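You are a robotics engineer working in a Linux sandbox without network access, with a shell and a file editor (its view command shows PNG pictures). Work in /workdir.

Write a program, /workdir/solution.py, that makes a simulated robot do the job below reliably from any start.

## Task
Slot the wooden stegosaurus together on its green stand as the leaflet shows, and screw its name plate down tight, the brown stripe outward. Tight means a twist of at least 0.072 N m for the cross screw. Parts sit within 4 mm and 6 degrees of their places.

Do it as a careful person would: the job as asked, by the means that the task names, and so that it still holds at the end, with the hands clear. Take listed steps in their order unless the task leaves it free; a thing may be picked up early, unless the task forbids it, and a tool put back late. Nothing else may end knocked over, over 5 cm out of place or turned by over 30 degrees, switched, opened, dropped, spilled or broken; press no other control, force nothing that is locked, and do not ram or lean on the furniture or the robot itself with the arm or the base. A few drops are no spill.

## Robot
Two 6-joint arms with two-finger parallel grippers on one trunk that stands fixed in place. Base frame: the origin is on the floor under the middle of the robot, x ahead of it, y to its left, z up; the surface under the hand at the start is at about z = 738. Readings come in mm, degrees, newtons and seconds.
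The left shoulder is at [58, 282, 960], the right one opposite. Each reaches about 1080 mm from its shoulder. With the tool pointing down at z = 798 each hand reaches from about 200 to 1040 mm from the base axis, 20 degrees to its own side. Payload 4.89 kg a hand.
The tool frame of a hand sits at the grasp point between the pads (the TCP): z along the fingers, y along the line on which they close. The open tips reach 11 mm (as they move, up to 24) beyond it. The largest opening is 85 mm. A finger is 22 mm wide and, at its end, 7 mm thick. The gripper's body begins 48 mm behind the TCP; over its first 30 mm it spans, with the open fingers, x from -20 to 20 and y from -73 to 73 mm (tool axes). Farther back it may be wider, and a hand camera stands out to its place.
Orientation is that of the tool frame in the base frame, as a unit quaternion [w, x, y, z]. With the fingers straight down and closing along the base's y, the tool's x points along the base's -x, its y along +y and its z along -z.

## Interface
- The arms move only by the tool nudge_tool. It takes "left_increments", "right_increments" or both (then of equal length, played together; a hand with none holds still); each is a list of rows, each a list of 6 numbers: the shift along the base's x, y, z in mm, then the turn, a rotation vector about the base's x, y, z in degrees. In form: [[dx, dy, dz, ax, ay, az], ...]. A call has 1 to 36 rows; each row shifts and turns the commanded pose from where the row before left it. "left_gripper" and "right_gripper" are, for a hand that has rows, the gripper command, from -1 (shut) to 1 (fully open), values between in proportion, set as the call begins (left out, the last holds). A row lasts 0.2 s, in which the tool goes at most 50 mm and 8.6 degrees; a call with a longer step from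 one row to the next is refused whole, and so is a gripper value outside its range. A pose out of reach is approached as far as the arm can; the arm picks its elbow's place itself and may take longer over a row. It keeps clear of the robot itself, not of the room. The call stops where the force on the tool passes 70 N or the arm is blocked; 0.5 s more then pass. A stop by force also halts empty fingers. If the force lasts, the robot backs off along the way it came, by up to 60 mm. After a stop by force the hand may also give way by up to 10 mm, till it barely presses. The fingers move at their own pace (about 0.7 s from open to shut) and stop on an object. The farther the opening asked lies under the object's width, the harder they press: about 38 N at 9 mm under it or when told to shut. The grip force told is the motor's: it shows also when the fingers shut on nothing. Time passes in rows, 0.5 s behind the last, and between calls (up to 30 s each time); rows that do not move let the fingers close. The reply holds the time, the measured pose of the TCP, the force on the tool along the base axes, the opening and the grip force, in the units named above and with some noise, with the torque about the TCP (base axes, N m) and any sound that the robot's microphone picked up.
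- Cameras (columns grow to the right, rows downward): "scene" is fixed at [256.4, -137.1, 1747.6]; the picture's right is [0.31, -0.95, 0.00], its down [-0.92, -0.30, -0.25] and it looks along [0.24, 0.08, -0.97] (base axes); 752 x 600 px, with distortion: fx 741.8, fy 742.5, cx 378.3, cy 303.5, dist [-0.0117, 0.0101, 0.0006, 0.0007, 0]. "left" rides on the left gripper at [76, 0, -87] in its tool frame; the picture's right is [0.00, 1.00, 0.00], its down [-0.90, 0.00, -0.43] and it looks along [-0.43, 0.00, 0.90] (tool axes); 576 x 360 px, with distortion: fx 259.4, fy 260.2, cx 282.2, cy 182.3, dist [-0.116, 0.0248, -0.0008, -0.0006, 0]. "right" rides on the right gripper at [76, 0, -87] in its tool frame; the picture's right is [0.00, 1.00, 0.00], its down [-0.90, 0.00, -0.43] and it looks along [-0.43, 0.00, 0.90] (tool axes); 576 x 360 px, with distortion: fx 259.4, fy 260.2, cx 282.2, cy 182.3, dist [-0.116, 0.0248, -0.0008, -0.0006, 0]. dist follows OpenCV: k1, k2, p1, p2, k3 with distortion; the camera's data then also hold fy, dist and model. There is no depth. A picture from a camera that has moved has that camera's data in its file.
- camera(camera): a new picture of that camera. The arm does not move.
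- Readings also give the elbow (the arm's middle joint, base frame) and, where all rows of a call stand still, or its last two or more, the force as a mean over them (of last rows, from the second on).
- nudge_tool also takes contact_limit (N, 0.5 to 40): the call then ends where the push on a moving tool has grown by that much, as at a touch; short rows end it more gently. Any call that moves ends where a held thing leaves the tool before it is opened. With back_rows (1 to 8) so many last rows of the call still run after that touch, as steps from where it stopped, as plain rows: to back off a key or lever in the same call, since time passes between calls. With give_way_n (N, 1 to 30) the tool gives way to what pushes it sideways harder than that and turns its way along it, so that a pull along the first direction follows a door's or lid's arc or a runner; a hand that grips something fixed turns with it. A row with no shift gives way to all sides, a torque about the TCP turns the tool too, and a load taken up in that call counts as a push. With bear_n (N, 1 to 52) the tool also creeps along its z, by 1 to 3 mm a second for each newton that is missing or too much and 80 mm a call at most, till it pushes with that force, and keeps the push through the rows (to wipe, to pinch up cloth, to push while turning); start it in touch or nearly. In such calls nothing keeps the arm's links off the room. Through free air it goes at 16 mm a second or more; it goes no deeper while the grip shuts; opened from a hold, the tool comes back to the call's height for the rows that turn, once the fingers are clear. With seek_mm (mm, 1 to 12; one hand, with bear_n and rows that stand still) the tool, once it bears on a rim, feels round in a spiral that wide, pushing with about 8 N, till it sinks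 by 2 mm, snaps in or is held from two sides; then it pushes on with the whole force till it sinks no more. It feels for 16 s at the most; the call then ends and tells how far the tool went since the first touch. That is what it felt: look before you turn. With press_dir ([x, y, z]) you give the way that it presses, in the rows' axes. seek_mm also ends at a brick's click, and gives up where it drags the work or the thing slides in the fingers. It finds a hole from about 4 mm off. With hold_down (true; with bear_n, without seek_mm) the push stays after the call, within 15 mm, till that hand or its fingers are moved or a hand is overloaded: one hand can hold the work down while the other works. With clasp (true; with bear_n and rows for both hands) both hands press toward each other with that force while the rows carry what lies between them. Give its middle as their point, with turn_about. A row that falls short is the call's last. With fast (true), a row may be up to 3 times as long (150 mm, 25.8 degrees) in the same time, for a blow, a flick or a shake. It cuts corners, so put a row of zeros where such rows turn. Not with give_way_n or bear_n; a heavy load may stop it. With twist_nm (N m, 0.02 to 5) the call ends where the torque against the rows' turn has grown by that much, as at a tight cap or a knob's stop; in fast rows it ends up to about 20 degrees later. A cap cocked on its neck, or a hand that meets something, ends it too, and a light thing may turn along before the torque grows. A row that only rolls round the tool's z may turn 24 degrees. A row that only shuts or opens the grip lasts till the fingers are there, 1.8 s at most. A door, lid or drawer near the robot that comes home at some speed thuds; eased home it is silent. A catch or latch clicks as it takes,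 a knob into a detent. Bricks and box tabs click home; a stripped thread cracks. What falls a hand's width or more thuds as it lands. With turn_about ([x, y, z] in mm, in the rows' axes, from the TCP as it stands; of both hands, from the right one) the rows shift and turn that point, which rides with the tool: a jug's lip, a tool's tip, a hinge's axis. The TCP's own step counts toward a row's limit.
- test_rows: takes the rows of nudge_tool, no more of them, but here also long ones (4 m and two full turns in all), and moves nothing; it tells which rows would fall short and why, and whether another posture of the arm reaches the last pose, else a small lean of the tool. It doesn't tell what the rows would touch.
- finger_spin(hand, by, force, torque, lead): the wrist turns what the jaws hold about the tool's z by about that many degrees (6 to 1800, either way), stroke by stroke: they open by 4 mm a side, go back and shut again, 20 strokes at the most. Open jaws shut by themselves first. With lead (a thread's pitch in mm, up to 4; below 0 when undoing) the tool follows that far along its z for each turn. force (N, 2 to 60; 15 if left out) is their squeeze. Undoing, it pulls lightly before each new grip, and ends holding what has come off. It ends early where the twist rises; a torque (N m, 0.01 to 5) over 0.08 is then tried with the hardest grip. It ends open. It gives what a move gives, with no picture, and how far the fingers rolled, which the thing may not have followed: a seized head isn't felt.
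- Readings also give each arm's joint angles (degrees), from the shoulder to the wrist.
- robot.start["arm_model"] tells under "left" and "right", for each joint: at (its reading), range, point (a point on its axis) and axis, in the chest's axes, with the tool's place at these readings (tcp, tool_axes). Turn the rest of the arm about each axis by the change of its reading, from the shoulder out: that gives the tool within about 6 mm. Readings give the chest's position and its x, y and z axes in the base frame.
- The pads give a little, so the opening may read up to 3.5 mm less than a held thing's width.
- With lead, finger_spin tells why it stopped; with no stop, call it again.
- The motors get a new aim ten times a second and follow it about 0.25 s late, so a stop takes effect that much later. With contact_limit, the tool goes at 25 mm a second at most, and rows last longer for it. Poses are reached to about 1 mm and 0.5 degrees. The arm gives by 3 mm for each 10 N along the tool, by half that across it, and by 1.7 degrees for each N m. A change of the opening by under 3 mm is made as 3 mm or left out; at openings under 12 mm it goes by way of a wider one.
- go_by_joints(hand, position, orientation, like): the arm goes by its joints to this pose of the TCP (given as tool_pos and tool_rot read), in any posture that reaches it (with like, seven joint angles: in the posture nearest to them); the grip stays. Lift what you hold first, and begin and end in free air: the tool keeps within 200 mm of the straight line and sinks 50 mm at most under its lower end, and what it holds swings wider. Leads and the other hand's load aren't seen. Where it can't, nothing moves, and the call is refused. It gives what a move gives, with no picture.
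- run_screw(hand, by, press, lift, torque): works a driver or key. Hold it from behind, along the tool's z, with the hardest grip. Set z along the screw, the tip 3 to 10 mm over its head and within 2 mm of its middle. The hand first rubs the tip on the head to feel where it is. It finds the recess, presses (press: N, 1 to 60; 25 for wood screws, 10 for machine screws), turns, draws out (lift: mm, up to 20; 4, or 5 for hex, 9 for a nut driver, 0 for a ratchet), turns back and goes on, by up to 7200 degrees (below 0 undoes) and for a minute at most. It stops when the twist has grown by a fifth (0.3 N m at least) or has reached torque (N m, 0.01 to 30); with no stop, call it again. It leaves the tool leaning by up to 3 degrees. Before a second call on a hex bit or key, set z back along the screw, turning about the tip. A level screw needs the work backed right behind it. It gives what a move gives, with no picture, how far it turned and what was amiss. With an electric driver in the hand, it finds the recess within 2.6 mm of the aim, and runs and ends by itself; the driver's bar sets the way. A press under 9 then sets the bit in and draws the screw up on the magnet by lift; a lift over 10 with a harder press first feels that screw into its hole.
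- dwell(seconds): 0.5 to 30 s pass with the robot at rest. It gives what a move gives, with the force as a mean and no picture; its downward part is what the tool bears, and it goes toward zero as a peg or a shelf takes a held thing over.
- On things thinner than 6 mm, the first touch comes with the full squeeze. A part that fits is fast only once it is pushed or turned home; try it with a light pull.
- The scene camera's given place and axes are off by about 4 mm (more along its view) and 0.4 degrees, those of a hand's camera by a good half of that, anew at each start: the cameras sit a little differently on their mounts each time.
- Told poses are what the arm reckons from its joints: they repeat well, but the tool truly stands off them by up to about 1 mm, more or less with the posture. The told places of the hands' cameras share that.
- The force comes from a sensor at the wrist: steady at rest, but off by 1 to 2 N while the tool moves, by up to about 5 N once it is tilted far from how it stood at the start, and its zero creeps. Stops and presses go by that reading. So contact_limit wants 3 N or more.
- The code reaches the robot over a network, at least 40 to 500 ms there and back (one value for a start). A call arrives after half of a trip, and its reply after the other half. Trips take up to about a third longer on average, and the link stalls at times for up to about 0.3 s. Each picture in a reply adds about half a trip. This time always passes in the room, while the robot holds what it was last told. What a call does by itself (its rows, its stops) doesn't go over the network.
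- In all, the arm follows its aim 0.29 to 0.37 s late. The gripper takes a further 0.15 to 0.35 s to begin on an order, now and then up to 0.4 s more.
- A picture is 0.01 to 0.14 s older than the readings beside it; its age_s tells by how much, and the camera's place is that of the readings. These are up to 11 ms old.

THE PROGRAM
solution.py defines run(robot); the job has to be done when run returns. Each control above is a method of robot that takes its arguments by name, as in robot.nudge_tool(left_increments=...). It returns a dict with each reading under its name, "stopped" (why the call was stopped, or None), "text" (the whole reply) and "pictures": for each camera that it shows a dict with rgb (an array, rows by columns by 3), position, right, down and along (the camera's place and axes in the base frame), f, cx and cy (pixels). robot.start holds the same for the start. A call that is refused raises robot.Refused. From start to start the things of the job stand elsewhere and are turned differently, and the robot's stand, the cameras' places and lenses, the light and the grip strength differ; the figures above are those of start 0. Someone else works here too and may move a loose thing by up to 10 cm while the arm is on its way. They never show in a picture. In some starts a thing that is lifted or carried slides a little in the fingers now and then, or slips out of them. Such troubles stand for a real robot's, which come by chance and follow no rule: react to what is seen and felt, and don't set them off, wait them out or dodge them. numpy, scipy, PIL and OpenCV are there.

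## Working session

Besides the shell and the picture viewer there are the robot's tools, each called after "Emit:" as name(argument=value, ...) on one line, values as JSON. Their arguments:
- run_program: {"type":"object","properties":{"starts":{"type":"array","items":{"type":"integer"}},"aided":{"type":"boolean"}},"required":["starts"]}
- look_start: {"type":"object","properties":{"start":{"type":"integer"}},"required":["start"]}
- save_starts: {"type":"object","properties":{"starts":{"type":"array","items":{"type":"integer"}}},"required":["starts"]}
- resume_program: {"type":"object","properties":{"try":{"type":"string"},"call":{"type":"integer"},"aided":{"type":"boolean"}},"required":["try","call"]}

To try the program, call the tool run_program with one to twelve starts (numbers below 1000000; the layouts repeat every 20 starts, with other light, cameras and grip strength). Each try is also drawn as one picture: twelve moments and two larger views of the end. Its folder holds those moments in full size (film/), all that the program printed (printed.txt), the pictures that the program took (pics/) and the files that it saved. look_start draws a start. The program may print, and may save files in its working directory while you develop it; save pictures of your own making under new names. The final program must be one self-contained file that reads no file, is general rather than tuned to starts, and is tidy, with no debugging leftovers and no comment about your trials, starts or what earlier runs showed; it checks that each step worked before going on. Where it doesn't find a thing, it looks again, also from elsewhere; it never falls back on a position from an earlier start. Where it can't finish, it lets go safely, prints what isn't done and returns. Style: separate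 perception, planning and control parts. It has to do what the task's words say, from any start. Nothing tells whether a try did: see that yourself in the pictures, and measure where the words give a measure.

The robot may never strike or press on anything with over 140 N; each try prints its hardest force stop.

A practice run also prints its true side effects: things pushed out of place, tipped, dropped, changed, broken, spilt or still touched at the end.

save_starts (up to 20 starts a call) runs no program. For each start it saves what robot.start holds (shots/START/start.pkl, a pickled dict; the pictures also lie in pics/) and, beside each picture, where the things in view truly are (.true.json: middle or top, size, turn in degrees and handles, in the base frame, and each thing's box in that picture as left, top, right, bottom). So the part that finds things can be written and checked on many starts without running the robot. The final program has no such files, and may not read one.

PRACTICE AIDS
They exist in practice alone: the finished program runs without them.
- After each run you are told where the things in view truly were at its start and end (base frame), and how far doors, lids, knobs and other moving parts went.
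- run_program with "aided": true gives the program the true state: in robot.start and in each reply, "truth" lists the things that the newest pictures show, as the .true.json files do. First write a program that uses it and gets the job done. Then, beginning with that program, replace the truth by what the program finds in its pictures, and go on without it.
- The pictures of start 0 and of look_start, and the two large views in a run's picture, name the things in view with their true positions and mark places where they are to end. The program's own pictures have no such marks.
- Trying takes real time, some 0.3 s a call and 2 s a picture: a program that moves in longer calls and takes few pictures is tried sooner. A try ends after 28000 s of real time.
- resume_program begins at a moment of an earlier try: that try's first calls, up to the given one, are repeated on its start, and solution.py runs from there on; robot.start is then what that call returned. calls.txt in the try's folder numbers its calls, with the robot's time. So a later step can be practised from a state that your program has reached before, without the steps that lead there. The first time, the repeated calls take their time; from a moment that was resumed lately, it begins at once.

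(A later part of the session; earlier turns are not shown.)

View /workdir/w/a.png

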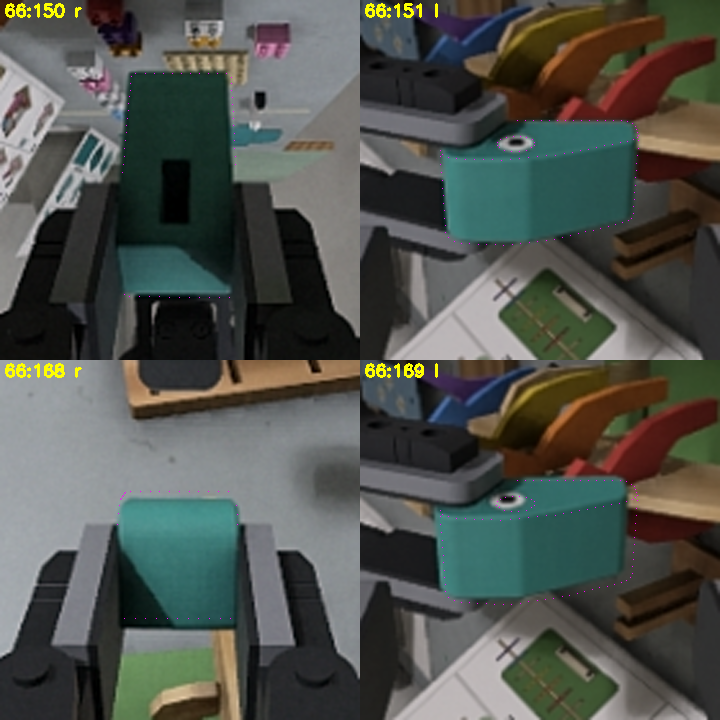

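```bash
cd /workdir/w; cat src/46_room.py src/47_plan.py
```

```text
class Hand:
    """The state of an arm: its gripper, its camera, its load and the pose that it is bound for.

    Hold is the load's pose in the tool frame as last seen, and gripped the one that it had when it was taken or last slid.
    """

    LINK_RADIUS = 58.0

    def __init__(self, side, start):
        self.side, self.outward = side, 1 if side == "left" else -1
        chest = frame(start["chest position"], start["chest axes"][2], start["chest axes"][1])
        self.chain = Chain(start["arm_model"][side], chest)
        self.load = self.hold = self.gripped = self.bound = None
        self.offset = np.eye(4)
        self.read(start)
        self.lens = start["pictures"][side]
        self.mount, self.correction = inverse(self.pose) @ camera_pose(self.lens), np.eye(4)

    def read(self, reply):
        told = shift(*reply[f"{self.side}_tool_pos"])
        told[:3, :3] = Rotation.from_quat(np.roll(reply[f"{self.side}_tool_rot"], -1)).as_matrix()
        self.pose = told @ self.offset
        self.width = float(reply[f"{self.side}_width"])
        self.opening = float(np.clip(round(self.width), 0, FULL_OPENING))
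        self.force = np.array(reply[f"{self.side}_contact_force"], float)
        self.torque = np.array(reply[f"{self.side}_torque"], float)
        if self.load:
            self.load.pose = self.pose @ self.hold

    def limbs(self, joints):
        """Points along the middle of the upper arm, of the forearm and of the wrist."""
        corners = self.chain.forward(joints)[1]
        upper_arm = [corners[0], corners[1], corners[2] + corners[1] - corners[0], corners[2]]
        return [np.vstack([np.linspace(a, b, int(norm(b - a) / 40) + 2) for a, b in zip(line, line[1:])])
                for line in (upper_arm, corners[2:4], corners[3:])]

    def balls(self, pose):
        """The arm as an obstacle: rows of x, y, z and radius."""
        limbs = np.vstack(self.limbs(self.chain.solve(pose, strict=False)))
        return np.vstack([as_balls(apply(pose, hand_skin(self.opening)), 8), as_balls(limbs, self.LINK_RADIUS + 15)])

    def screens(self, other, pose=None):
        """The blocks of both hands that may stand in the view of this one's camera."""
        pose = self.pose if pose is None else pose
        own = [(block.moved(pose), 0.4 if i < 2 else 2.0) for i, block in enumerate(hand_blocks(self.opening)[:-3])]
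        return own + [(block.moved(other.pose), 0.8 if i < 2 else 2.5) for i, block in enumerate(hand_blocks(other.opening))]


def as_balls(points, radius):
    return np.c_[points, np.full(len(points), radius)]


class World:
    """All that is known: the height of the table, the bodies by name, the two hands, and where these missed a fallen part."""

    def __init__(self, hands):
        self.hands, self.table, self.bodies, self.misses = hands, USUAL_TABLE, {}, []
        self.bench = shift(600, 0, USUAL_TABLE)
        self.fence = as_balls(np.linspace((0, 0, 700), (0, 0, 1300), 20), 60)

    def fence_off(self):
        """Marks the workplaces to either side as taken: by low things in front and by tall ones at the back."""
        stand, leaflet = self.bodies["stand"], self.bodies.get("leaflet")
        yaws = [bearing(body.pose[:3, 0]) % 180 - 90 for body in (stand, leaflet) if body]
        self.bench = shift(*stand.middle[:2], self.table) @ turn(z=np.mean(yaws))
        grid = itertools.product(range(-160, 480, 40), range(460, 800, 40), range(0, 300, 40), (1, -1))
        points = [(x, side * y, z) for x, y, z, side in grid if z < 1.4 * (x - 150) or (z == 0 and y > 500)]
        self.fence = np.vstack([self.fence, as_balls(apply(self.bench, points), 30)])

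    def parking(self, hand, far=False):
        x, y, height = (330, 720, 380) if far else (430, 480, 340)
        return pointing_down([x, hand.outward * y, self.table + height])

    def other(self, hand):
        return self.hands[hand is self.hands[0]]

    def besides(self, *bodies):
        return [body for body in self.bodies.values() if body not in bodies]

    def group(self, body):
        """The body, followed by all that it bears."""
        return [body] + [rider for other in self.bodies.values() if other.base is body for rider in self.group(other)]

    def move(self, body, pose):
        motion = pose @ inverse(body.pose)
        for member in self.group(body):
            moved = motion @ member.pose
            member.pose = frame(moved[:3, 3], moved[:3, 2], moved[:3, 1])

    def enter(self, body):
        """Takes note of a body that was found and of what it sits in; what it bore is taken to have moved with it."""
        known = self.bodies.setdefault(body.name, body)
        self.move(known, body.pose)
        known.base, known.lost = None, False
        holder, seat = self.bodies.get(HOLDERS.get(body.name)), SEATS.get(body.name)
        if holder and known.pose[2, 2] > 0.99 and holder.shape.box.moved(holder.pose).distance([known.pose[:3, 3]])[0] < 0:
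            known.base = holder
        elif seat and seat.is_ready(self) and seat.has_entered(self, known):
            known.base = self.bodies[seat.base]
        return known


class Room:
    """The free space of one hand: among the bodies and the other arm, which is taken to be parked if the hand is alone."""

    MARGIN = 14.0

    def __init__(self, world, hand, without=(), alone=False):
        self.world, self.hand = world, hand
        bodies = world.besides(hand.load, *without)
        balls = [as_balls(body.cloud, 12 if body.name == "leaflet" else 0) for body in bodies]
        other = world.other(hand)
        poses = [world.parking(other)] if alone else [other.pose, other.bound]
        self.balls = np.vstack([world.fence, *balls, *[other.balls(pose) for pose in poses if pose is not None]])

    def clearance(self, pose, opening=None, loaded=True):
        """The least distance from the arm and its load to anything else; far below zero out of reach."""
        hand = self.hand
        joints = hand.chain.solve(pose)
        if joints is None:
            return -1000.0
        opening = hand.opening if opening is None else opening
        upper_arm, forearm, wrist = hand.limbs(joints)
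        skin, links = apply(pose, hand_skin(opening)), np.vstack([forearm, wrist])
        least = min(skin[:, 2].min(), links[:, 2].min() - hand.LINK_RADIUS) - self.world.table
        least = min(least, min(cdist(skin, upper_arm).min(), cdist(wrist, upper_arm).min() - hand.LINK_RADIUS) - 85)
        high = self.balls[self.balls[:, 2] + self.balls[:, 3] > links[:, 2].min() - 2 * hand.LINK_RADIUS]
        if len(high):
            least = min(least, (cdist(links, high[:, :3]) - high[:, 3]).min() - hand.LINK_RADIUS)
        points = apply(inverse(pose), self.balls[:, :3])
        for block in hand_blocks(opening):
            near = norm(points - block.middle) - self.balls[:, 3] < block.radius + 2 * self.MARGIN
            if near.any():
                least = min(least, (block.distance(points[near]) - self.balls[near, 3]).min())
        if hand.load and loaded:
            shape, points = hand.load.shape, apply(inverse(hand.hold), points)
            near = shape.box.distance(points) - self.balls[:, 3] < 2 * self.MARGIN
            least = (cdist(shape.cloud, points[near]) - self.balls[near, 3]).min(initial=least)
            least = min(least, apply(pose @ hand.hold, shape.cloud)[:, 2].min() - self.world.table)
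        return float(min(least, 2 * self.MARGIN))

    def is_free(self, start, end, margin):
        return all(self.clearance(pose) >= margin for pose in self.hand.chain.way(start, end, 22, 12))

    def above(self, pose, height):
        """The pose at that height, drawn in or pushed out as far as the arm's reach demands."""
        inward = unit((self.hand.chain.points[0] - pose[:3, 3]) * (1, 1, 0))
        for distance in (0, 15, 30, -30, 60, -60, 100, 150):
            higher = shift(*(distance * inward + (height - pose[2, 3]) * UP)) @ pose
            if self.hand.chain.solve(higher) is not None:
                return higher
        return pose

    def route(self, goal, start=None):
        """The corners of a free way to the goal, as low as may be, or None."""
        start = self.hand.pose if start is None else start
        leave, arrive = (min(self.clearance(pose) - 1.5, self.MARGIN / 2) for pose in (start, goal))
        if arrive < -3:
            return None
        short = gap(start, goal)[0] < 60
        if self.is_free(start, goal, min(leave, arrive) if short else self.MARGIN):
            return [goal]
        lowest = max(start[2, 3], goal[2, 3])
        for height in np.arange(lowest, max(lowest + 1, self.world.table + 430), 30):
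            up, over = self.above(start, height), self.above(goal, height)
            if self.is_free(up, over, self.MARGIN) and self.is_free(start, up, leave) and self.is_free(over, goal, arrive):
                return [up, over, goal]
        return None

    def way_out(self):
        """For a hand that is hemmed in by the other arm, the corners of a way aside, to where it isn't; else none."""
        start, parking = self.hand.pose, self.world.parking(self.hand)
        if self.route(parking):
            return []
        toward, leave = bearing((parking - start)[:3, 3]), min(self.clearance(start) - 1.5, self.MARGIN / 3)
        for distance, swing, rise in itertools.product((60, 130, 220), (0, 45, -45, 90, -90, 135, -135), (40, 0, 90)):
            aside = shift(*distance * heading(toward + swing) + rise * UP) @ start
            for corner in (blend(start, aside, 0.5), raised(start, rise)) if self.clearance(aside) > self.MARGIN else ():
                if self.is_free(start, corner, leave) and self.is_free(corner, aside, leave) and self.route(parking, aside):
                    return [corner, aside]
        return []

    def way_from_under(self):
        """For a load that would catch on something if it were lifted, the corners of a better way: aside and then up; else none."""
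        def rubbing(way):
            poses = [pose for ends in zip([start, *way], way) for pose in self.hand.chain.way(*ends, 6, 12)]
            return sum(max(0.0, 5 - self.clearance(pose)) for pose in poses) + 0.03 * gap(start, way[0])[0]

        start = self.hand.pose
        straight = rubbing([raised(start, 6), raised(start, 130)])
        if straight < 8:
            return []
        asides = [shift(*distance * heading(yaw)) @ start for distance in (15, 35, 65, 100) for yaw in range(0, 360, 20)]
        best = min(([raised(aside, rise), raised(aside, 130)] for aside in asides for rise in (6, 25)), key=rubbing)
        return best if rubbing(best) < straight - 3 else []

    def _outlooks(self, target, eye, yaws):
        """Tool poses that have the target in view from this eye, each with a cost."""
        mount = self.hand.mount
        for yaw, across, down in itertools.product(yaws, (0, -0.45, 0.45), (-0.15, -0.38)):
            upright = pointing_down([0, 0, 0], yaw)
            ray, wanted = (upright @ mount)[:3, :3] @ unit([across, down, 1]), unit(target - eye)
            lean = angle_between(ray, wanted)
            if lean < 50:
                pose = turn(*unit(np.cross(ray, wanted)) * lean) @ upright
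                pose = shift(*(eye - (pose @ mount)[:3, 3])) @ pose
                yield lean / 30 + 1.5 * abs(across) - down + gap(pose, self.hand.pose)[1] / 120, pose

    def viewpoint(self, points, stations, subject=None, share=0.7, yaws=range(-180, 180, 30)):
        """A free pose from which the hand's camera sees that share of the points, else the most, else None.

        A station is the camera's bearing, elevation and distance from the points; earlier ones are preferred.
        """
        target, hand = (points.min(0) + points.max(0)) / 2, self.hand
        screening, options = [body for body in self.world.besides(subject) if not body.lost], []
        for rank, (azimuth, elevation, distance) in enumerate(stations):
            eye = target + distance * (np.cos(np.radians(elevation)) * heading(azimuth) + np.sin(np.radians(elevation)) * UP)
            outlooks = sorted(self._outlooks(target, eye, yaws), key=lambda option: option[0])[:14]
            options += [(cost + 0.4 * rank, pose) for cost, pose in outlooks]
        best, most = None, 0.0 if share else -1.0
        for _, pose in sorted(options, key=lambda option: option[0]):
            if self.clearance(pose) < self.MARGIN + 2 or hand.chain.solve(pose)[2] > 150:
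                continue
            camera = Camera(hand.lens, pose @ hand.mount, hand.screens(self.world.other(hand), pose))
            seen = camera.shows(points, screening).mean()
            if seen > most + 0.05 and self.route(pose):
                best, most = pose, seen
                if seen >= share:
                    break
        return best


class Grip:
    """A way to hold a part: the tool's pose in the part's frame.

    A low one has the tips just short of what bears the part; in a rough one the part turns as it likes.
    """

    def __init__(self, tool, width, cost=0.0, low=False, rough=False):
        self.tool, self.width, self.cost, self.low, self.rough = tool, width, cost, low, rough
        self.opening = float(round(width + (5 if width == SCREW_HEAD else 13)))
        self.tried_by = []

    def holds_at(self, width):
        return width > 1.5 and (width < self.width + 9 if self.rough else abs(width - self.width) < 4)


def pinches(spot, approach, closing, width, cost=0.0, rolls=(0,), beyond=8.0, low=False):
    """Grips whose tips reach so far beyond a spot, rolled about it, with the camera on either side."""
    closing, grips = np.array(closing, float), []
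    for roll, side in itertools.product(sorted({*rolls, *np.negative(rolls)}), (1, -1)):
        way = turn(*closing * roll)[:3, :3] @ approach
        tool = frame(spot + way * (beyond - finger_reach(width)), way, side * closing)
        grips.append(Grip(tool, width, cost + abs(roll) / 15, low))
    return grips


def rim_pinches(shape, normal):
    """Grips on a flat part from its sides and from below, for when it has fallen and leans on something."""
    grips = []
    for angle in range(70, 300, 20):
        way = turn(*normal * angle)[:3, :3] @ -UP
        depths = shape.points @ way
        grips += pinches(shape.points[depths < depths.min() + 3].mean(0), way, normal, BOARD, 3, beyond=14)
    return grips


@functools.cache
def grips_of(name):
    x, y, _ = np.eye(3)
    shape, rolls, grips = shape_of(name), (0, 12, 24, 36, 46), []
    top = shape.box.high[2]
    if name == "backbone":
        for along in (14, -16, 46, -46, 80):
            spot = (along, 0, np.interp(along, list(BACK_LINE), list(BACK_LINE.values())) - 15)
            grips += pinches(spot, -UP, y, BOARD, abs(along - 14) / 25, rolls)
        for side in (y, -y):
            grips += pinches((14, 0, 56.6), side, UP, 45.5, 2, (0, 18), beyond=1.8, low=True)
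        grips += rim_pinches(shape, y)
    elif name in RACKED:
< truncated lines 283-395 >
...T_X, SLOT_X) if part.name == "backbone" else (0,))])
        return float((apply(inverse(self.nearest(world, part)) @ part.pose, joints) - joints)[:, 2].max())


def screw_seat(along):
    """A screw's seat is where it comes to its thread."""
    depth = SHANK_LENGTH - THREAD_DEPTH
    return Seat("stand", shift(along, HOLE_Y, PLATE_HEIGHT - depth), depth, 24, (0.4, 0.4, 2, 2, 2, 0), 3, ANY_WAY, ("name plate",))


def leg_seat(along):
    return Seat("stand", shift(along, SLOT_Y, -SLOT_DEPTH), SLOT_DEPTH, SLOT_DEPTH + 16, (0.3, 0.4, 0.6, 0.3, 1.5, 0.3), 6)


def rib_seat(name, along):
    points = SHAPES[name].points
    joint = points[np.abs(points[:, 1]) < 2, 2].min()
    pose = shift(along, 0, BACK_LINE[along] - NOTCH_DEPTH - joint)
    return Seat("backbone", pose, 2 * NOTCH_DEPTH, joint + 26, (1, 1, 1, 2, 2, 2.5), joint, mates=("backbone",))


ANY_WAY, TOW, TAIL_START = tuple(range(0, 360, 45)), 40.0, 7.5
SEATS = {
    "name plate": Seat("stand", shift(0, HOLE_Y), 0, 45, (1, 1, 0.2, 0, 0, 1), turns=(0,)),
    "screw 1": screw_seat(-HOLE_X),
    "screw 2": screw_seat(HOLE_X),
    "screwdriver": Seat("fittings stand", shift(DRIVER_X, 0, DRIVER_FLOOR), 32, 48, (1, 1, 1, 2, 2, 10), 15, ANY_WAY),
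    "short legs": leg_seat(-SLOT_X),
    "tall legs": leg_seat(SLOT_X),
    "backbone": Seat("stand", shift(0, SLOT_Y, 32.4), 2 * NOTCH_DEPTH, 40, (1.6, 0.4, 0.7, 1.5, 0.4, 0.3), 36, (0,),
                     ("short legs", "tall legs")),
    "red rib": rib_seat("red rib", -32),
    "orange rib": rib_seat("orange rib", 0),
    "yellow rib": rib_seat("yellow rib", 32),
    "blue rib": rib_seat("blue rib", 96),
    "tail spikes": rib_seat("tail spikes", 130),
    "head": Seat("backbone", shift(NECK_X - SOCKET_X, 0, NECK_TOP - SOCKET_DEPTH), SOCKET_DEPTH, SOCKET_DEPTH + 16,
                 (1, 1, 1, 2, 2, 2), 6, (0,), ("backbone",)),
}

# What is held down while a part is forced, if not the stand. A push on the overhanging ones levers the backbone up.
OVERHANGING = {"blue rib": ("orange rib", "red rib"), "tail spikes": ("orange rib", "red rib"), "head": ("orange rib", "yellow rib")}
ANCHORS = {**dict.fromkeys(("red rib", "orange rib", "yellow rib"), ("backbone", "stand")), **OVERHANGING}


def rightful_pose(world, name):
    """Where a part belongs on the stand, with none of the joints' play taken up."""
    if name not in SEATS:
        return world.bodies[name].pose
    seat = SEATS[name]
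    return rightful_pose(world, seat.base) @ inverse(world.bodies[seat.base].pose) @ seat.nearest(world, world.bodies[name])


def poised(tool, height):
    """The pose that much higher from which the open fingers come down to this one without drifting toward either pad."""
    way = UP - tool[2, 1] * tool[:3, 1]
    return shift(*height * way / way[2]) @ tool


def access_cost(room, grip, pose, rise):
    """What it costs to have the open hand at a grip on a part at this pose, and to go up from there."""
    tool = pose @ grip.tool
    if tool[2, 2] > (-0.9 if grip.low and grip.width == SHANK else -0.66):
        return np.inf
    corners = apply(tool, [(side * FINGER_WIDTH / 2, 0, finger_reach(grip.width)) for side in (1, -1)])
    if corners[:, 2].min() < room.world.table - 1.5:
        return np.inf
    least = np.inf
    for height in (2, rise / 3, rise):
        least = min(least, room.clearance(poised(tool, height), grip.opening, loaded=False))
        if least < 0.8:
            return np.inf
    joints = room.hand.chain.solve(poised(tool, rise))
    strain = ramp(joints[2], 70, 0) + ramp(abs(joints[5]), 140, 170) + 3 * ramp(-room.hand.outward * tool[1, 3], 220, 450)
    return 0.4 * max(0.0, 6 - least) + abs(joints[5]) / 200 + strain


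class Stage:
    """One hand's share in carrying a part: with this grip, it takes the part to that pose."""

    def __init__(self, hand, grip, pose):
        self.hand, self.grip, self.pose = hand, grip, pose


class Carry:
    """Plans how a part gets from where it is to one of some goals: in one hand, or from hand to hand."""

    LIFT, STAND_OFF = 40.0, 40.0

    def __init__(self, world, part, goals, rise):
        self.world, self.part, self.goals, self.rise = world, part, goals, rise
        self.rooms = {hand: Room(world, hand, without=[part], alone=True) for hand in world.hands}
        self.options = [(hand, grip) for grip in grips_of(part.name) for hand in world.hands]
        held = [(hand, Grip(inverse(hand.hold), hand.width)) for hand in world.hands if hand.load is part]
        self.firsts = held or self.options
        self.taking, self.putting = functools.cache(self._taking), functools.cache(self._putting)

    def _taking(self, hand, grip):
        if hand.load is self.part:
            return 0.0
        if sum(part is self.part and gap(tool, part.pose @ grip.tool)[0] < 16 for part, tool in self.world.misses) > 1:
            return np.inf
        doubt = 0.5 * grip.tried_by.count(hand) ** 2 + 0.2 * sum(other.tried_by.count(hand) for other in grips_of(self.part.name)) ** 2
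        return access_cost(self.rooms[hand], grip, self.part.pose, self.LIFT) + doubt

    def _putting(self, hand, grip):
        short = TAIL_START * (self.part.name == "tail spikes")
        costs = [access_cost(self.rooms[hand], grip, raised(goal, short), self.rise) for goal in self.goals]
        goal = self.goals[int(np.argmin(costs))]
        crosses = hand.outward * (goal[1, 3] - self.world.bodies["stand"].pose[1, 3]) < 0
        return min(costs) + 4 * (crosses and self.part.name in OVERHANGING), goal

    def plan(self):
        return self.direct() or self.passed_on()

    def direct(self):
        best, least = None, np.inf
        for hand, grip in self.firsts:
            if grip.cost < least and grip.cost + self.taking(hand, grip) < least:
                cost, goal = self.putting(hand, grip)
                cost += grip.cost + self.taking(hand, grip)
                best, least = ([Stage(hand, grip, goal)], cost) if cost < least else (best, least)
        return best

    def any_hold(self):
        """The hand and the grip with which the part is best taken, whatever comes after; or None."""
        best, least = None, np.inf
        for grip in sorted(grips_of(self.part.name) + rough_grips(self.part), key=lambda grip: grip.cost):
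            for hand in self.world.hands:
                if grip.cost < least and grip.cost + self.taking(hand, grip) < least:
                    best, least = (hand, grip), grip.cost + self.taking(hand, grip)
        return best

    def passed_on(self):
        takers = [(hand, grip) for hand, grip in self.firsts if not grip.rough and self.taking(hand, grip) < np.inf]
        pairs = [(a[1].cost + b[1].cost + self.taking(*a) + self.putting(*b)[0], *a, *b)
                 for a in takers for b in self.options if a[0] is not b[0] and self.putting(*b)[0] < np.inf]
        fitting = (pair for pair in sorted(pairs, key=lambda pair: pair[0]) if self._fit_together(pair[2], pair[4]))
        for _, giver, first, taker, second in itertools.islice(fitting, 150):
            meeting = self._meeting(giver, first, taker, second)
            if meeting is not None:
                return [Stage(giver, first, meeting), Stage(taker, second, self.putting(taker, second)[1])]
        return None

    @staticmethod
    def _fit_together(first, second):
        """Whether both hands can be on the part at once."""
        if not 60 < angle_between(first.tool[:3, 2], second.tool[:3, 2]) < 132:
            return False
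        skin = np.vstack([block.skin(5) for block in hand_blocks(first.opening)])
        points = apply(inverse(second.tool) @ first.tool, skin)
        return all(block.distance(points).min() > 1.1 for block in hand_blocks(second.opening))

    def _meeting(self, giver, first, taker, second):
        """A pose of the part, low over the table if it may be, at which both hands lean in to it from their sides."""
        a, b = first.tool[:3, 2], second.tool[:3, 2]
        in_part = frame((first.tool[:3, 3] + second.tool[:3, 3]) / 2, a + b, giver.outward * (b - a))
        x, y, _ = self.world.bodies["stand"].middle
        for back, height, share, pitch in itertools.product((0, 100, 220), (130, 190, 260), (0.7, 0), (0, 25)):
            pose = pointing_down([max(x - back, 430), share * y, self.world.table + height], 0, pitch) @ inverse(in_part)
            tools = {giver: pose @ first.tool, taker: pose @ second.tool}
            if all(self.rooms[hand].clearance(tools[hand] @ shift(z=-off), grip.opening, loaded=False) > Room.MARGIN + 6
                   for hand, grip in ((giver, first), (taker, second)) for off in (0, self.STAND_OFF)):
                links = [np.vstack(hand.limbs(hand.chain.solve(tool))) for hand, tool in tools.items()]
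                cloud = apply(pose, self.part.shape.cloud[::5])
                free = min(cdist(cloud, self.rooms[giver].balls[:, :3]).min(), cloud[:, 2].min() - self.world.table)
                if cdist(*links).min() > 2 * Hand.LINK_RADIUS + 40 and free > 35:
                    return pose
        return None


def free_spots(world, part, room_needed):
    """Places on the table, amid the things that are known on it, with that much room round them; the handiest first."""
    others = [body for body in world.besides(part) if body.name != "leaflet"]
    hull = cv2.convexHull(np.float32(np.vstack([body.cloud for body in others])[:, :2]))
    clouds = np.vstack([body.cloud for body in world.besides(part)])
    spots = apply(world.bench, [(x, y, 0) for x in range(-300, 301, 20) for y in range(-400, 401, 20)])
    spots = spots[[cv2.pointPolygonTest(hull, (float(x), float(y)), True) > 10 for x, y, _ in spots]]
    room = cdist(spots[:, :2], clouds[:, :2]).min(1)
    costs = norm(spots[:, :2] - (520, 0)) - 3 * np.minimum(room, room_needed + 40)
    chosen = []
    for i in np.argsort(costs):
        if room[i] > room_needed and all(norm(spots[i] - other) > 60 for other in chosen):
            chosen.append(spots[i])
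    return chosen


def stopover(world, part, goals, rise):
    """The stage that sets a part down, as it lies but for its yaw, where it can be taken on from; or None."""
    lying = shift(*-part.middle[:2], -part.cloud[:, 2].min()) @ part.pose
    poses = (shift(*spot) @ turn(z=yaw) @ lying for spot in free_spots(world, part, part.shape.radius + 15)[:5] for yaw in ANY_WAY)
    handy = (pose for pose in poses if Carry(world, Body(part.name, part.shape, pose), goals, rise).plan())
    goals_between = list(itertools.islice(handy, 14))
    plan = goals_between and Carry(world, part, goals_between, Carry.LIFT).direct()
    return plan[0] if plan else None


def towing(world, holder):
    """The stage that draws the backbone's rest a little nearer by one of its posts, or None."""
    x = np.eye(3)[0]
    grips = [grip for along, height in ((SLOT_X, 46), (-SLOT_X, 30)) for across in (14, -14)
             for grip in pinches((along, across, height), -UP, x, 12, rolls=(46,), beyond=3)]
    best, least = None, np.inf
    for hand in world.hands:
        room = Room(world, hand, without=[holder], alone=True)
        goal = shift(*TOW * unit((hand.chain.points[0] - holder.middle) * (1, 1, 0))) @ holder.pose
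        for grip in grips:
            cost = grip.cost + access_cost(room, grip, holder.pose, 10) + access_cost(room, grip, goal, 10)
            best, least = (Stage(hand, grip, goal), cost) if cost < least else (best, least)
    return best


def pressing_spots(world, part):
    """The places at which a part can be pushed down, on whatever is topmost there; the better ones first."""
    places = {"stand": [(0, -15), (0, 45), (0, HOLE_Y), *itertools.product((-62, 62), (-40,)), *itertools.product((-86, 86), (-15, 46))],
              "backbone": [(x, 0) for x in (0, -32, 32, 50, -50, 62, -62)], "head": [(SOCKET_X, 0)]}.get(part.name, [(0, 0)])
    cloud = apply(inverse(part.pose), np.vstack([body.cloud for body in world.group(part.root)]))
    return [apply(part.pose, (*place, cloud[norm(cloud[:, :2] - place) < 8, 2].max())) for place in places]


def finger_on(spot, pose):
    """The pose, shifted so that the lowest edge of the shut fingers is at the spot."""
    edge = np.r_[np.clip(-5 * pose[2, :2], -1, 1) * (10, 6), finger_reach(0)]
    return shift(*spot - apply(pose, edge)) @ pose


def pressing_ways(room, part):
    """Straight ways of the shut hand, each from free air to just over a place at which it can push the part down."""
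    if part.name == "tail spikes":
        between = [frame(apply(part.pose, (43 + finger_reach(0)) * UP), -UP, side * part.pose[:3, 0]) for side in (1, -1)]
        yield from ((raised(pose, 50), pose) for pose in between if room.is_free(raised(pose, 50), pose, 3))
    slants = [(0, 0), (12, 0), *itertools.product((24, 40, 54, 66), (0, 40, -40, 80, -80, 130, -130))]
    for spot, (lean, swing) in itertools.product(pressing_spots(room.world, part), slants):
        away = bearing(spot - room.world.other(room.hand).pose[:3, 3]) + swing
        tilt = turn(*lean * heading(away + 90))
        poses = [finger_on(spot + 10 * UP, tilt @ pointing_down(spot, away + yaw)) for yaw in range(0, 360, 90 if lean else 30)]
        for pose in sorted(poses, key=lambda pose: gap(pose, room.hand.pose)[1]):
            if room.clearance(pose) > 6:
                for entry in (raised(pose, 25), raised(pose @ shift(z=-60), 10), raised(pose @ shift(z=-130), 10)):
                    if room.clearance(entry) > Room.MARGIN + 4 and room.is_free(entry, pose, 6):
                        yield entry, pose


def dragging(world, part):
    """For a fallen part that no grip fits: a hand, where its shut fingers press on it, and the stroke that draws it out; or None."""
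    def crowding(stroke):
        gaps = np.array([cdist(cloud[::4] + share * stroke + 3 * UP, others).min() for share in np.linspace(0.2, 1, 8)])
        return np.maximum(5 - gaps, 0).sum() - np.minimum(cdist((cloud[::4] + stroke)[:, :2], others[:, :2]).min(1), 50).mean() / 3

    cloud, others = part.cloud, np.vstack([body.cloud for body in world.besides(part)])
    tops = cloud[[point[2] > cloud[norm((cloud - point)[:, :2]) < 14, 2].max() - 4 for point in cloud]]
    spots = tops[np.unique(np.round(tops / 12), axis=0, return_index=True)[1]]
    rooms = {hand: Room(world, hand, without=[part], alone=True) for hand in world.hands}
    tilts = [turn()] + [turn(*lean * heading(swing)) for lean in (22, 42) for swing in range(0, 360, 60)]
    for stroke in sorted((TOW * heading(yaw) for yaw in range(0, 360, 20)), key=crowding)[:4]:
        for tilt, spot, yaw, hand in itertools.product(tilts, spots[np.argsort(-spots @ stroke)[:8]], ANY_WAY, world.hands):
            pose = finger_on(spot, tilt @ pointing_down(spot, yaw))
            if all(rooms[hand].clearance(shift(*share * stroke) @ pose @ shift(z=-back), 0) > 1.5
                   for share, back in itertools.product((0, 0.5, 1), (2, 20, Carry.LIFT))):
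                return hand, pose, stroke
    return None
```

```bash
cd /workdir/w; sed -n 45,125p src/47_plan.py; ./o.sh 67 "." 190 "STEP fit tall legs" | head -70
```

```text
            spot = (along, 0, np.interp(along, list(BACK_LINE), list(BACK_LINE.values())) - 15)
            grips += pinches(spot, -UP, y, BOARD, abs(along - 14) / 25, rolls)
        for side in (y, -y):
            grips += pinches((14, 0, 56.6), side, UP, 45.5, 2, (0, 18), beyond=1.8, low=True)
        grips += rim_pinches(shape, y)
    elif name in RACKED:
        if name == "tail spikes":
            spots = [(0, 0, 31), (0, 16, 33), (0, -16, 33), (0, 19, 38), (0, -19, 38)]
        else:
            spots = [(0, 0, top - depth) for depth in ((14,) if name.endswith("legs") else (13, 10, 7))]
        for spot in spots:
            grips += pinches(spot, -UP, x, BOARD, norm(np.subtract(spot, spots[0])) / 6, rolls)
        width = 2 * shape.points[shape.points[:, 2] < 9, 1].max()
        for side in (x, -x):
            grips += pinches((0, 0, 4), side, y, width, 2, (0, 18, 34), beyond=1.8, low=True)
        grips += rim_pinches(shape, x)
    elif name == "head":
        for way in (-UP, UP, x, -x):
            grips += pinches((4, 0, 13), way, y, 22, 0, rolls[:4])
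        grips += pinches((17, 0, 7), -x, y, 22, 3, rolls[2:4], beyond=5) + pinches((-6, 0, 11), -UP, y, 22, 3, rolls[:3], beyond=6)
        for way in (-UP, y, -y):
            grips += pinches((0, 0, 8), way, x, 46, 3, rolls[:3], beyond=4)
    elif name == "name plate":
        for way, along in itertools.product((-UP, UP), (0, 30, -30)):
            grips += pinches((along, 0, PLATE_HEIGHT / 2), way, y, 22, abs(along) / 10, beyond=2.2, low=True)
            grips += pinches((along, 0, PLATE_HEIGHT / 2) - 6.5 * way, way, y, 22, 3 + abs(along) / 10, (45,), beyond=0)
    elif name == "screwdriver":
        for closing in (x, y):
            grips += pinches((0, 0, 70), -UP, closing, 33)
            for way in (np.cross(closing, UP), np.cross(UP, closing)):
                grips += pinches((0, 0, 44), way, closing, 26.5, 3, beyond=7)
    else:
        lying = inverse(lying_screw([0, 0, 0], 0))
        for yaw in (0, 180):
            grips.append(Grip(lying @ pointing_down([11.5, 0, finger_reach(SHANK) - 2.5], yaw), SHANK, yaw / 120, low=True))
        slants = ((0, 0, 2.5), (6, 0, 2.5), (-6, 0, 2.5), (-5, 22, 0.3), (5, -22, 0.3), (-9.2, 42, 2), (9.2, -42, 2))
        for yaw, (offset, roll, beyond) in itertools.product(range(0, 360, 30), slants):
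            tool = pointing_down([-3, 0, 0], yaw, roll) @ shift(offset, 0, beyond - finger_reach(12))
            grips.append(Grip(lying @ tool, 12.0, 2 + abs(heading(yaw)[1]) + abs(offset) / 6 + abs(roll) / 20, True, True))
        for grip in pinches((0, 0, SHANK_LENGTH - 3.5), UP, y, SHANK, rolls=(46,), beyond=0):
            grips.append(Grip(grip.tool @ shift(-FINGER_WIDTH / 2 * np.sign(grip.tool[2, 0])), SHANK, grip.cost))
        grips += pinches((0, 0, SHANK_LENGTH), -UP, y, SCREW_HEAD, beyond=0.9)
    return sorted(grips, key=lambda grip: grip.cost)


def limb_pinch(skin, tips):
    """For finger tips at a pose on a part's skin: the pose between the sides of the limb there, its width and its unevenness."""
    x, y, z = apply(inverse(tips), skin).T
    lane = np.sort(np.r_[0, y[(np.abs(x) < FINGER_WIDTH / 2 + 3) & (z < 1.5)]])
    first, last = next(run[[0, -1]] for run in np.split(lane, np.flatnonzero(np.diff(lane) > 22) + 1) if run[-1] >= 0)
    limb = np.c_[x, y, z][(first <= y) & (y <= last) & (np.abs(x) < FINGER_WIDTH / 2 - 1) & (z < -1.5)]
    if len(limb) < 4:
        return tips, 0.0, np.inf
    one, other = (limb[np.abs(limb[:, 1] - side) < 0.8].mean(0) for side in (limb[:, 1].min(), limb[:, 1].max()))
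    width = other[1] - one[1]
    return tips @ shift(y=(one[1] + other[1]) / 2), width, last - first - width + 10 * norm((other - one)[::2]) / (width + 10)


def rough_grips(part):
    """Grips from above on any limb of a part as it lies; those on even limbs near its middle cost least."""
    skin, grips = apply(part.pose, np.vstack([part.shape.points, part.shape.faces])), []
    skin = skin[np.argsort(skin[:, 2])]
    spots = skin[np.unique(np.round(skin / max(12, part.shape.radius / 8)), axis=0, return_index=True)[1]]
    for spot, yaw, lean in itertools.product(spots, range(0, 180, 15), (0, 22, -22, 42, -42)):
        tips = pointing_down(spot + 0.7 * UP, yaw, lean)
        tips, width, unevenness = limb_pinch(skin, tips @ shift(FINGER_WIDTH / 2 * np.sign(round(tips[2, 0], 2))))
        if unevenness < 4 and 3 < width < 66:
            tool, lever = tips @ shift(z=-finger_reach(width)), abs((skin.mean(0) - tips[:3, 3]) @ heading(yaw))
            grip = Grip(inverse(part.pose) @ tool, width, 3 + unevenness + lever / 20 + abs(lean) / 15, True, True)
            if all(block.distance(apply(inverse(tool), skin)).min() > 1 for block in hand_blocks(grip.opening)):
                grips += [grip, Grip(grip.tool @ turn(z=180), width, grip.cost, True, True)]
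    return grips


@dataclasses.dataclass
class Seat:
    """Where a part belongs: on which body, and at what pose on it, which it may take with any of the turns.

    The part meets its fit depth above that pose, and has to come straight down from rise above it, past its mates.
    Once there it has some play along and about its axes, at the height of its joint.
    """
/workdir/runs/054_start67
c218 p61 STEP fit tall legs
c218 p61 plan tall legs right [0.0 0.0 103.2 | 180.0 0.0 90.0] 0.00
c222 p62 hover tall legs 0.47 [610.5 -0.5 742.6 | 0.0 0.1 160.9] [-0.7 0.5 -0.0 | 0.0 0.1 0.1]
c222 p62 TRUTH leg frame [610 -1 793] y-19 t0 rel[-192. 45. 38.]
c225 p62 grasp tall legs 4.8 5.00 [-0.6 0.4 0.6]
c228 p62 > nudge_tool {} ['stopped in row 14 (right hand): the held thing left the tool; the commanded pose is now the measured one']
c228 p62 TROUBLE the tall legs isn't where it was
c230 p62 STEP fit tall legs
c236 p65 TRUTH leg frame [549 -249 757] y-15 t90 rel[64. 37. 2.]
c236 p65 find tall legs 0.67 [544.0 -197.9 757.5 | 84.3 90.0 0.0]
c242 p68 find stand 0.17 [556.5 -184.5 754.8 | 0.0 0.0 78.4]
c242 p68 TRUTH leg frame [549 -249 757] y-15 t90 rel[64. 37. 2.]
c242 p68 find tall legs 0.67 [544.0 -197.7 757.6 | 84.3 90.0 0.0]
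c242 p68 plan tall legs left [-18.5 0.0 4.0 | -0.0 90.0 0.0] 2.00 right [0.0 0.0 103.2 | 180.0 0.0 90.0] 0.00
c246 p69 hover tall legs 0.80 [544.3 -197.5 757.8 | 179.4 89.8 94.9] [-0.2 0.3 -0.1 | 0.0 0.1 0.0]
c246 p69 TRUTH leg frame [549 -249 757] y-15 t90 rel[64. 37. 2.]
c249 p69 low 0.94
c252 p69 grasp tall legs 54.0 54.00 [-0.5 1.4 -0.1]
c259 p71 offered [0.9 -0.2 -0.1 | -0.0 0.2 0.2] [0.5 -0.2 1.5 | 0.0 -0.7 0.0] [0.4 0.3 0.4 ]
c262 p71 grasp tall legs 5.2 5.00 [1.2 -0.6 -0.3]
c270 p73 sighted [-0.4 0.4 -0.0 | 0.1 -0.0 0.0] [0.8 0.7 0.5 0.7]
c270 p73 DROP tall legs [530.4 -244.6 769.6 | 0.4 -0.1 78.3] [64.2 18.4 14.9 | 0.4 -0.0 -179.9]
c276 p75 sighted [0.2 -1.0 -12.8 | 3.0 0.0 -0.0] [0.8 0.6 0.5 0.7]
c280 p75 tap 25 -0.4 5.59
c285 p77 sighted [-2.6 3.0 -0.3 | 1.8 1.2 0.2] [0.7 0.5 0.2 0.4]
c289 p77 tap 25 0.5 6.55
c294 p79 sighted [2.3 2.3 -0.8 | 1.5 -1.1 -0.1] [0.1 0.4 0.2 0.4]
c298 p79 tap 25 -0.1 5.93
c300 p79 hangs [0.2 0. -1.4] [0.2 -0.1 -2.9]
c306 p79 bear stand left [2.6 -11.4 14.0 | -139.9 -0.0 -36.9] [0.0 0.4 -12.4] [-2.3 2.8 18.5]
c313 p82 sighted [0.1 9.4 -2.6 | 6.1 -0.0 0.0] [0.0 0.3 0.4 0.6]
c313 p82 TROUBLE the tall legs didn't go in
c314 p82 STEP fit tall legs
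c314 p82 plan tall legs right [0.4 11.6 118.7 | 179.9 12.8 90.0] 0.00
c318 p84 sighted [-0.8 3.7 -1.1 | 1.4 0.2 0.0] [0.6 0.6 0.1 0.4]
c321 p86 sighted [1.7 0.2 -1.1 | 0.7 -0.6 -0.0] [0.7 0.7 0.5 0.7]
c325 p86 tap 25 -0.3 -1.47
c327 p86 rolled [-1.9 -1.7 12.1 | -0.5 -0.1 0.0] [1.3 -0.4 0.4]
c332 p88 sighted [0.1 1.1 0.3 | 0.5 -0.1 -0.0] [0.3 0.7 0.5 0.7]
c336 p88 tap 25 0.8 -1.13
c338 p88 rolled [-2.3 -0.5 12.3 | -0.4 -0.1 -0.0] [0. -0.2 1.6]
c343 p90 sighted [-0.1 0.9 0.0 | 0.5 0.0 0.0] [0.3 0.7 0.5 0.7]
c347 p90 tap 25 1.1 -0.90
c349 p90 tap 25 0.9 -0.41
c351 p90 tap 25 -1.1 -0.90
c353 p90 rolled [-2.4 -0.9 12.2 | -0.0 0.0 0.0] [-0.1 -0.3 1.4]
c355 p90 TROUBLE the tall legs didn't go in
c356 p90 STEP fit tall legs
c356 p90 plan tall legs right [0.5 12.3 119.9 | -179.5 16.0 90.1] 0.00
c360 p92 sighted [0.2 0.3 -0.6 | 0.2 0.0 0.0] [0.3 0.7 0.5 0.7]
c363 p94 sighted [0.0 -0.1 0.5 | -0.0 -0.0 -0.0] [0.4 0.7 0.5 0.7]
c367 p94 tap 25 0.0 -0.87
c369 p94 tap 25 1.0 -1.16
c371 p94 rolled [-1.8 -0.2 12.5 | -0.1 0.2 -0.0] [-0.4 0.3 0.5]
c373 p94 hangs [0.7 0.6 0.9] [0.6 0.6 -0.5]
c379 p94 bear stand left [4.2 -13.6 14.0 | -140.0 0.0 -72.1] [-0.7 0.9 -11.6] [-3.9 1.8 17.8]
c386 p97 sighted [0.4 0.4 -0.2 | -0.0 -0.2 0.2] [0.6 0.7 0.5 0.6]
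c389 p99 sighted [-0.1 -0.3 0.2 | -0.0 0.0 -0.0] [0.5 0.7 0.6 0.6]
c393 p99 tap 25 -0.6 -1.02
c395 p99 rolled [-1.1 -1.1 12.0 | -0.2 -0.2 -0.2] [-0.2 -1.4 1.4]
c400 p101 sighted [0.0 0.2 -0.0 | -0.0 -0.0 0.0] [0.5 0.7 0.6 0.6]
c404 p101 tap 25 -0.4 3.60
c406 p101 TROUBLE the tall legs didn't go in
c407 p101 STEP fit tall legs
c407 p101 plan tall legs right [0.0 11.8 120.1 | -179.4 16.0 89.9] 0.00
c411 p103 sighted [-1.5 0.9 -3.4 | 1.6 0.5 -0.2] [0.7 0.7 0.6 0.7]
c414 p105 sighted [-0.3 -0.3 -0.6 | 0.1 0.0 0.0] [0.7 0.7 0.5 0.7]
c418 p105 tap 25 0.1 -1.75
c420 p105 rolled [-2.2 -0.1 12.1 | -0.0 -0.1 0.1] [-0.4 -0.1 0.3]
```

```bash
cd /workdir/w; sed -n 1,290p src/65_fitting.py
```

```text
class Fitting:
    """Brings what an arm holds to one of its seat's goals, while the other hand's camera looks on from the side."""

    TAPS = spiral(0.8, 9)
    FINGER_ROOM = 13.0

    def __init__(self, rig, arm, seat, goal):
        self.rig, self.world, self.arm, self.seat, self.part = rig, rig.world, arm, seat, arm.load
        self.base, self.helper = self.world.bodies[seat.base], self.world.other(arm)
        self.place = inverse(self.base.pose) @ goal
        self.mates = [self.world.bodies[name] for name in seat.mates]
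        self.attempt, self.free_force, self.post = 0, np.zeros(3), None

    def goal(self, height=0.0):
        return self.base.pose @ self.place @ shift(z=height)

    def tool(self, height, offset=np.eye(4)):
        return self.goal(height) @ offset @ inverse(self.arm.hold)

    def miss(self, point=(0, 0, 0)):
        """How far a point of the part is from where it belongs, in the part's axes."""
        return apply(inverse(self.goal()) @ self.part.pose, point) - point

    @property
    def levers(self):
        """Whether a push may lever the backbone off the legs."""
        return self.part.name in OVERHANGING and not self.helper.pinning

    def state(self, what): note("  ", what, inverse(self.goal()) @ self.part.pose, self.arm.force - self.free_force) #DEV
    def do(self):
        self.approach()
        for self.attempt in range(3):
            self.hover(self.seat.depth + 5)
            if self.enter() and self.press():
                self.release()
                return
            self.draw_out(self.seat.depth + 5)
            self.let_up()
        raise Trouble(f"the {self.part.name} didn't go in")

    def approach(self):
        _TAG[0] = "put " + self.part.name #DEV
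        self.rig.travel(self.arm, self.tool(self.seat.rise))
        self.arm.bound = self.tool(0)
        self.sight(self.watch())

    def watch(self):
        """Posts the other hand where it sees the part and its joint; gives its picture, if any, in a list."""
        cloud = self.part.shape.cloud
        joint = cloud[np.abs(cloud[:, 2] - self.seat.joint) < 14]
        points = apply(self.goal(self.seat.depth + 6), np.vstack([p[::max(1, len(p) // 25)] for p in (cloud, joint)]))
        closing, distance = bearing(self.arm.pose[:3, 1]), max(160.0, 0.85 * norm(np.ptp(points, axis=0)))
        stations = [(closing + side + swing, elevation, distance * scale)
                    for swings, scale in (((0, 20, -20), 1), ((0, 20, -20), 1.35), ((40, -40, 60, -60), 1.2))
                    for elevation in (28, 42) for swing in swings for side in (0, 180)]
        self.helper.set_fingers(FULL_OPENING)
        watching = self.rig.look(self.helper, points, stations, subject=self.part)
        self.post = self.helper.pose if watching else None
        return watching

    def pictures(self, watching=None):
        posted = self.post is not None and is_near(self.helper.pose, self.post, 5, 2)
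        return [self.rig.picture(self.arm)], watching or ([self.rig.picture(self.helper)] if posted else [])

    def sight(self, watching=None):
        own, watching = self.pictures(watching)
        sight_in(self.arm, own, watching, self.base.root, self.mates, self.world)
        for body, least in [(self.base.root, LIKELY), *[(mate, LIKELY / 2) for mate in self.mates]]:
            if evidence(body, own + watching, self.world.besides()) < least:
                raise Missing(body)

    def hover(self, height):
        self.arm.feel(self.tool(height), 2.0)
        self.sight()
        self.free_force = self.arm.weigh()

    def hold_down(self):
        return self.rig.steady(self.helper, self.part)

    def brace(self):
        """Gets ready for a pull on the part."""
        self.hold_down()

    def let_up(self):
        if self.helper.pinning:
            self.helper.unpin()
            self.watch()

    def draw_out(self, height):
        """Lifts the part. Where a tight fit takes the stand along, the other hand has to hold that down."""
        engaged = self.arm.pose
        free = raised(engaged, max(0.0, height - self.miss()[2]))
        self.arm.follow([free], 2.0)
        if self.base.root.name == "stand" and not self.helper.pinning and self.arm.weigh()[2] < self.free_force[2] - 0.9:
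            note("hangs", self.free_force, self.arm.force) #DEV
            self.arm.feel(engaged, 2.0, 6.0)
            self.brace()
            self.arm.follow([free], 2.0)
            self.let_up()
            self.sight()

    def is_in(self):
        if self.levers:
            self.sight()
        return self.miss()[2] < self.seat.bite - 2.2

    def enter(self):
        """Taps on the seat, at the aim and then round it, and tells whether the part has sunk in."""
        for aside in self.TAPS:
            if self.miss()[2] < self.seat.depth + 2:
                self.draw_out(self.seat.depth + 3)
            self.tap(aside, 5.0)
            if self.is_in():
                return True
        return False

    def line_up(self, height, aside=(0, 0)):
        """Lowers the part to that height, over again till it gets there in line: going on down, the arm then stays so."""
        goal = raised(self.goal(self.seat.bite) @ shift(*aside), height - self.seat.bite)
        for _ in range(5):
            self.arm.aim, tool = self.arm.pose, goal @ inverse(self.arm.hold)
            touched = self.arm.follow([raised(tool, 2.5), tool], 1.3, contact_limit=5.0)
            if touched or norm((apply(self.part.pose, self.seat.joint * UP) - apply(goal, self.seat.joint * UP))[:2]) < 0.35:
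                break
        self.state("lined %d" % _) #DEV

    def tap(self, aside, force):
        lowest, force = (self.seat.bite - 4.5, 5.0) if self.levers else (self.seat.bite - 8, force)
        self.line_up(self.seat.depth + 3, aside)
        self.arm.feel(raised(self.arm.aim, lowest - self.miss()[2]), 0.9, force)
        self.state("tap") #DEV

    def press(self):
        """Pushes the part home, rocking it if it binds, and tells whether it went."""
        force = 5.0 if self.levers else 9.0
        for rock in (0, 1.2, -1.2):
            pose = self.part.pose @ about((0, 0, self.seat.joint), turn(rock, rock))
            self.arm.feel(raised(pose, -self.miss()[2] - Arm.GIVE * force) @ inverse(self.arm.hold), 0.8, force)
            self.state("pressed") #DEV
            if self.miss()[2] < 2:
                break
        return self.miss()[2] < self.seat.bite - 4

    def release(self):
        self.arm.let_go(self.FINGER_ROOM)
        self.part.base = self.base
        self.arm.lift()
        self.finish()
        self.let_up()
        self.check()

    def finish(self):
        """What is left to do once the fingers are off the part."""

    def check(self):
        own, watching = self.pictures()
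        fit_root(self.base.root, own, watching, self.world)
        for part in self.mates + [self.part]:
            fit_play(part, own + watching, self.world)
        note("seated", *[x for b in [self.part] + self.mates for x in (b.name, evidence(b, own + watching, self.world.besides()), inverse(SEATS[b.name].nearest(self.world, b)) @ b.pose)]); note_truth(self.part.name, *[b.name for b in self.mates]) #DEV
        if not self.shows_in(own + watching):
            raise Missing(self.part)

    def shows_in(self, pictures):
        return evidence(self.part, pictures, self.world.besides()) > LIKELY


class JointFitting(Fitting):
    """Joins wood to wood. A joint grips more firmly than the work weighs, so the other hand holds that where it has to."""

    def do(self):
        """After a mishap, a part that is caught in its joint is left there."""
        try:
            super().do()
        except Trouble:
            if self.arm.load and self.is_caught():
                self.leave()
            raise

    def leave(self):
        self.part.lost = True
        self.arm.let_go()

    def is_caught(self):
        return self.seat.has_caught(self.world, self.part)

    def hover(self, height):
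        if not self.is_caught():
            super().hover(height)
        if self.levers:
            before = self.rig.picture(self.arm)
            if self.hold_down():
                follow_sway(self.base, before, self.rig.picture(self.arm), self.world)

    def brace(self):
        if not self.hold_down():
            self.leave()
            raise Trouble(f"the {self.part.name} is stuck")

    def draw_out(self, height):
        if self.is_caught():
            self.brace()
        super().draw_out(height)


class NotchFitting(JointFitting):
    """Crossed notches. Where only one of them takes the other board, the part sticks half way and can slide along that."""

    def approach(self):
        """A part that is caught in its joint already is only turned square there."""
        if not self.is_caught():
            super().approach()
            return
        self.free_force = self.arm.weigh()
        askew = rotation_between(self.goal(), self.part.pose)[2]
        self.arm.feel(about(self.part.pose[:3, 3], turn(z=-askew)) @ self.arm.pose, 1.0, 8.0)
        self.arm.bound = self.tool(0)
        self.sight(self.watch())

    def enter(self):
        return (self.is_caught() or self.start()) and self.work_in()

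    def start(self):
        """Sets the part into the mouth of its joint, and tells whether it is there."""
        raise NotImplementedError

    def is_in(self):
        return super().is_in() and self.seat.height(self.world, self.part) < self.seat.bite - 2.2

    def work_in(self):
        """Gets a part that sticks half way into its joint, and tells whether it went."""
        if not self.is_in():
            self.sight()
            across = self.miss((self.seat.joint - NOTCH_DEPTH) * UP)[1]
            sidles = [functools.partial(self.sidle, step * np.sign(across)) for step in (0, -1.5, 1.5, -3, 3)]
            first = 2 * (abs(across) > 0.8)
            for remedy in sidles[:first] + [self.rub] + sidles[max(1, first):]:
                remedy()
                if self.is_in():
                    break
        return self.is_in()

    def sidle(self, across):
        """Walks the part to that place across the back by rocking it, which overcomes the joint's grip, and pushes on it."""
        pivot, room = (self.seat.joint - NOTCH_DEPTH / 2) * UP, Room(self.world, self.arm)
        stroke = (across - self.miss(pivot)[1]) * self.goal()[:3, 1]

        def rocked(share, angle):
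            return shift(*share * stroke + UP) @ self.part.pose @ about(pivot, turn(x=angle)) @ inverse(self.arm.hold)

        ends = [next((side * angle for angle in (6, 4, 2) if room.clearance(rocked(0, side * angle), loaded=False) > 2), 0) for side in (1, -1)]
        shares = np.linspace(0, 1, 4 + int(6 * norm(stroke)))
        self.arm.follow([rocked(share, ends[i % 2]) for i, share in enumerate(shares)] + [rocked(1, 0)], 4.0)
        self.state("sidled %s %s" % (across, ends)) #DEV
        self.arm.feel(raised(self.arm.aim, -8), 0.8, 5.0 if self.levers else 9.0)
        self.sight()
        self.state("pushed") #DEV

    def rub(self):
        """Bears on the part and slides it along the back, to either side, till it sinks or is held."""
        pinned = self.helper.pinning
        self.hold_down()
        way = self.goal()[:3, 0] * (-1 if self.miss(self.seat.joint * UP)[0] > 0 else 1)
        force, gone = max(1.0, self.free_force[2] + (4.0 if self.levers else 7.0)), 0
        for side, end in ((1, 8), (-1, -8), (1, 0)):
            while side * gone < side * end and (self.arm.force - self.free_force) @ way * side > -9 and not self.is_in():
                self.arm.bear(force, 1.4 * side * way)
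                gone += side
                self.state("rub %d" % gone) #DEV
        self.arm.bear(force, 0.7 * Arm.GIVE * ((self.arm.force - self.free_force) @ way) * way)
        self.state("eased") #DEV
        if not pinned:
            self.let_up()
        self.sight()


class RibFitting(NotchFitting):
    """The notches in the back are flared on their uphill side."""

    def start(self):
        before, behind = np.interp(self.place[0, 3] + np.array([-0.6, 0.6]), list(BACK_LINE), list(BACK_LINE.values()))
        self.tap((self.place[0, 0] * (behind - before), 0), 8.0)
        return True


class TailFitting(RibFitting):
    """The tail's middle ends flush with the back, so the fingers only start it in its joint; it is pushed home afterward."""
```

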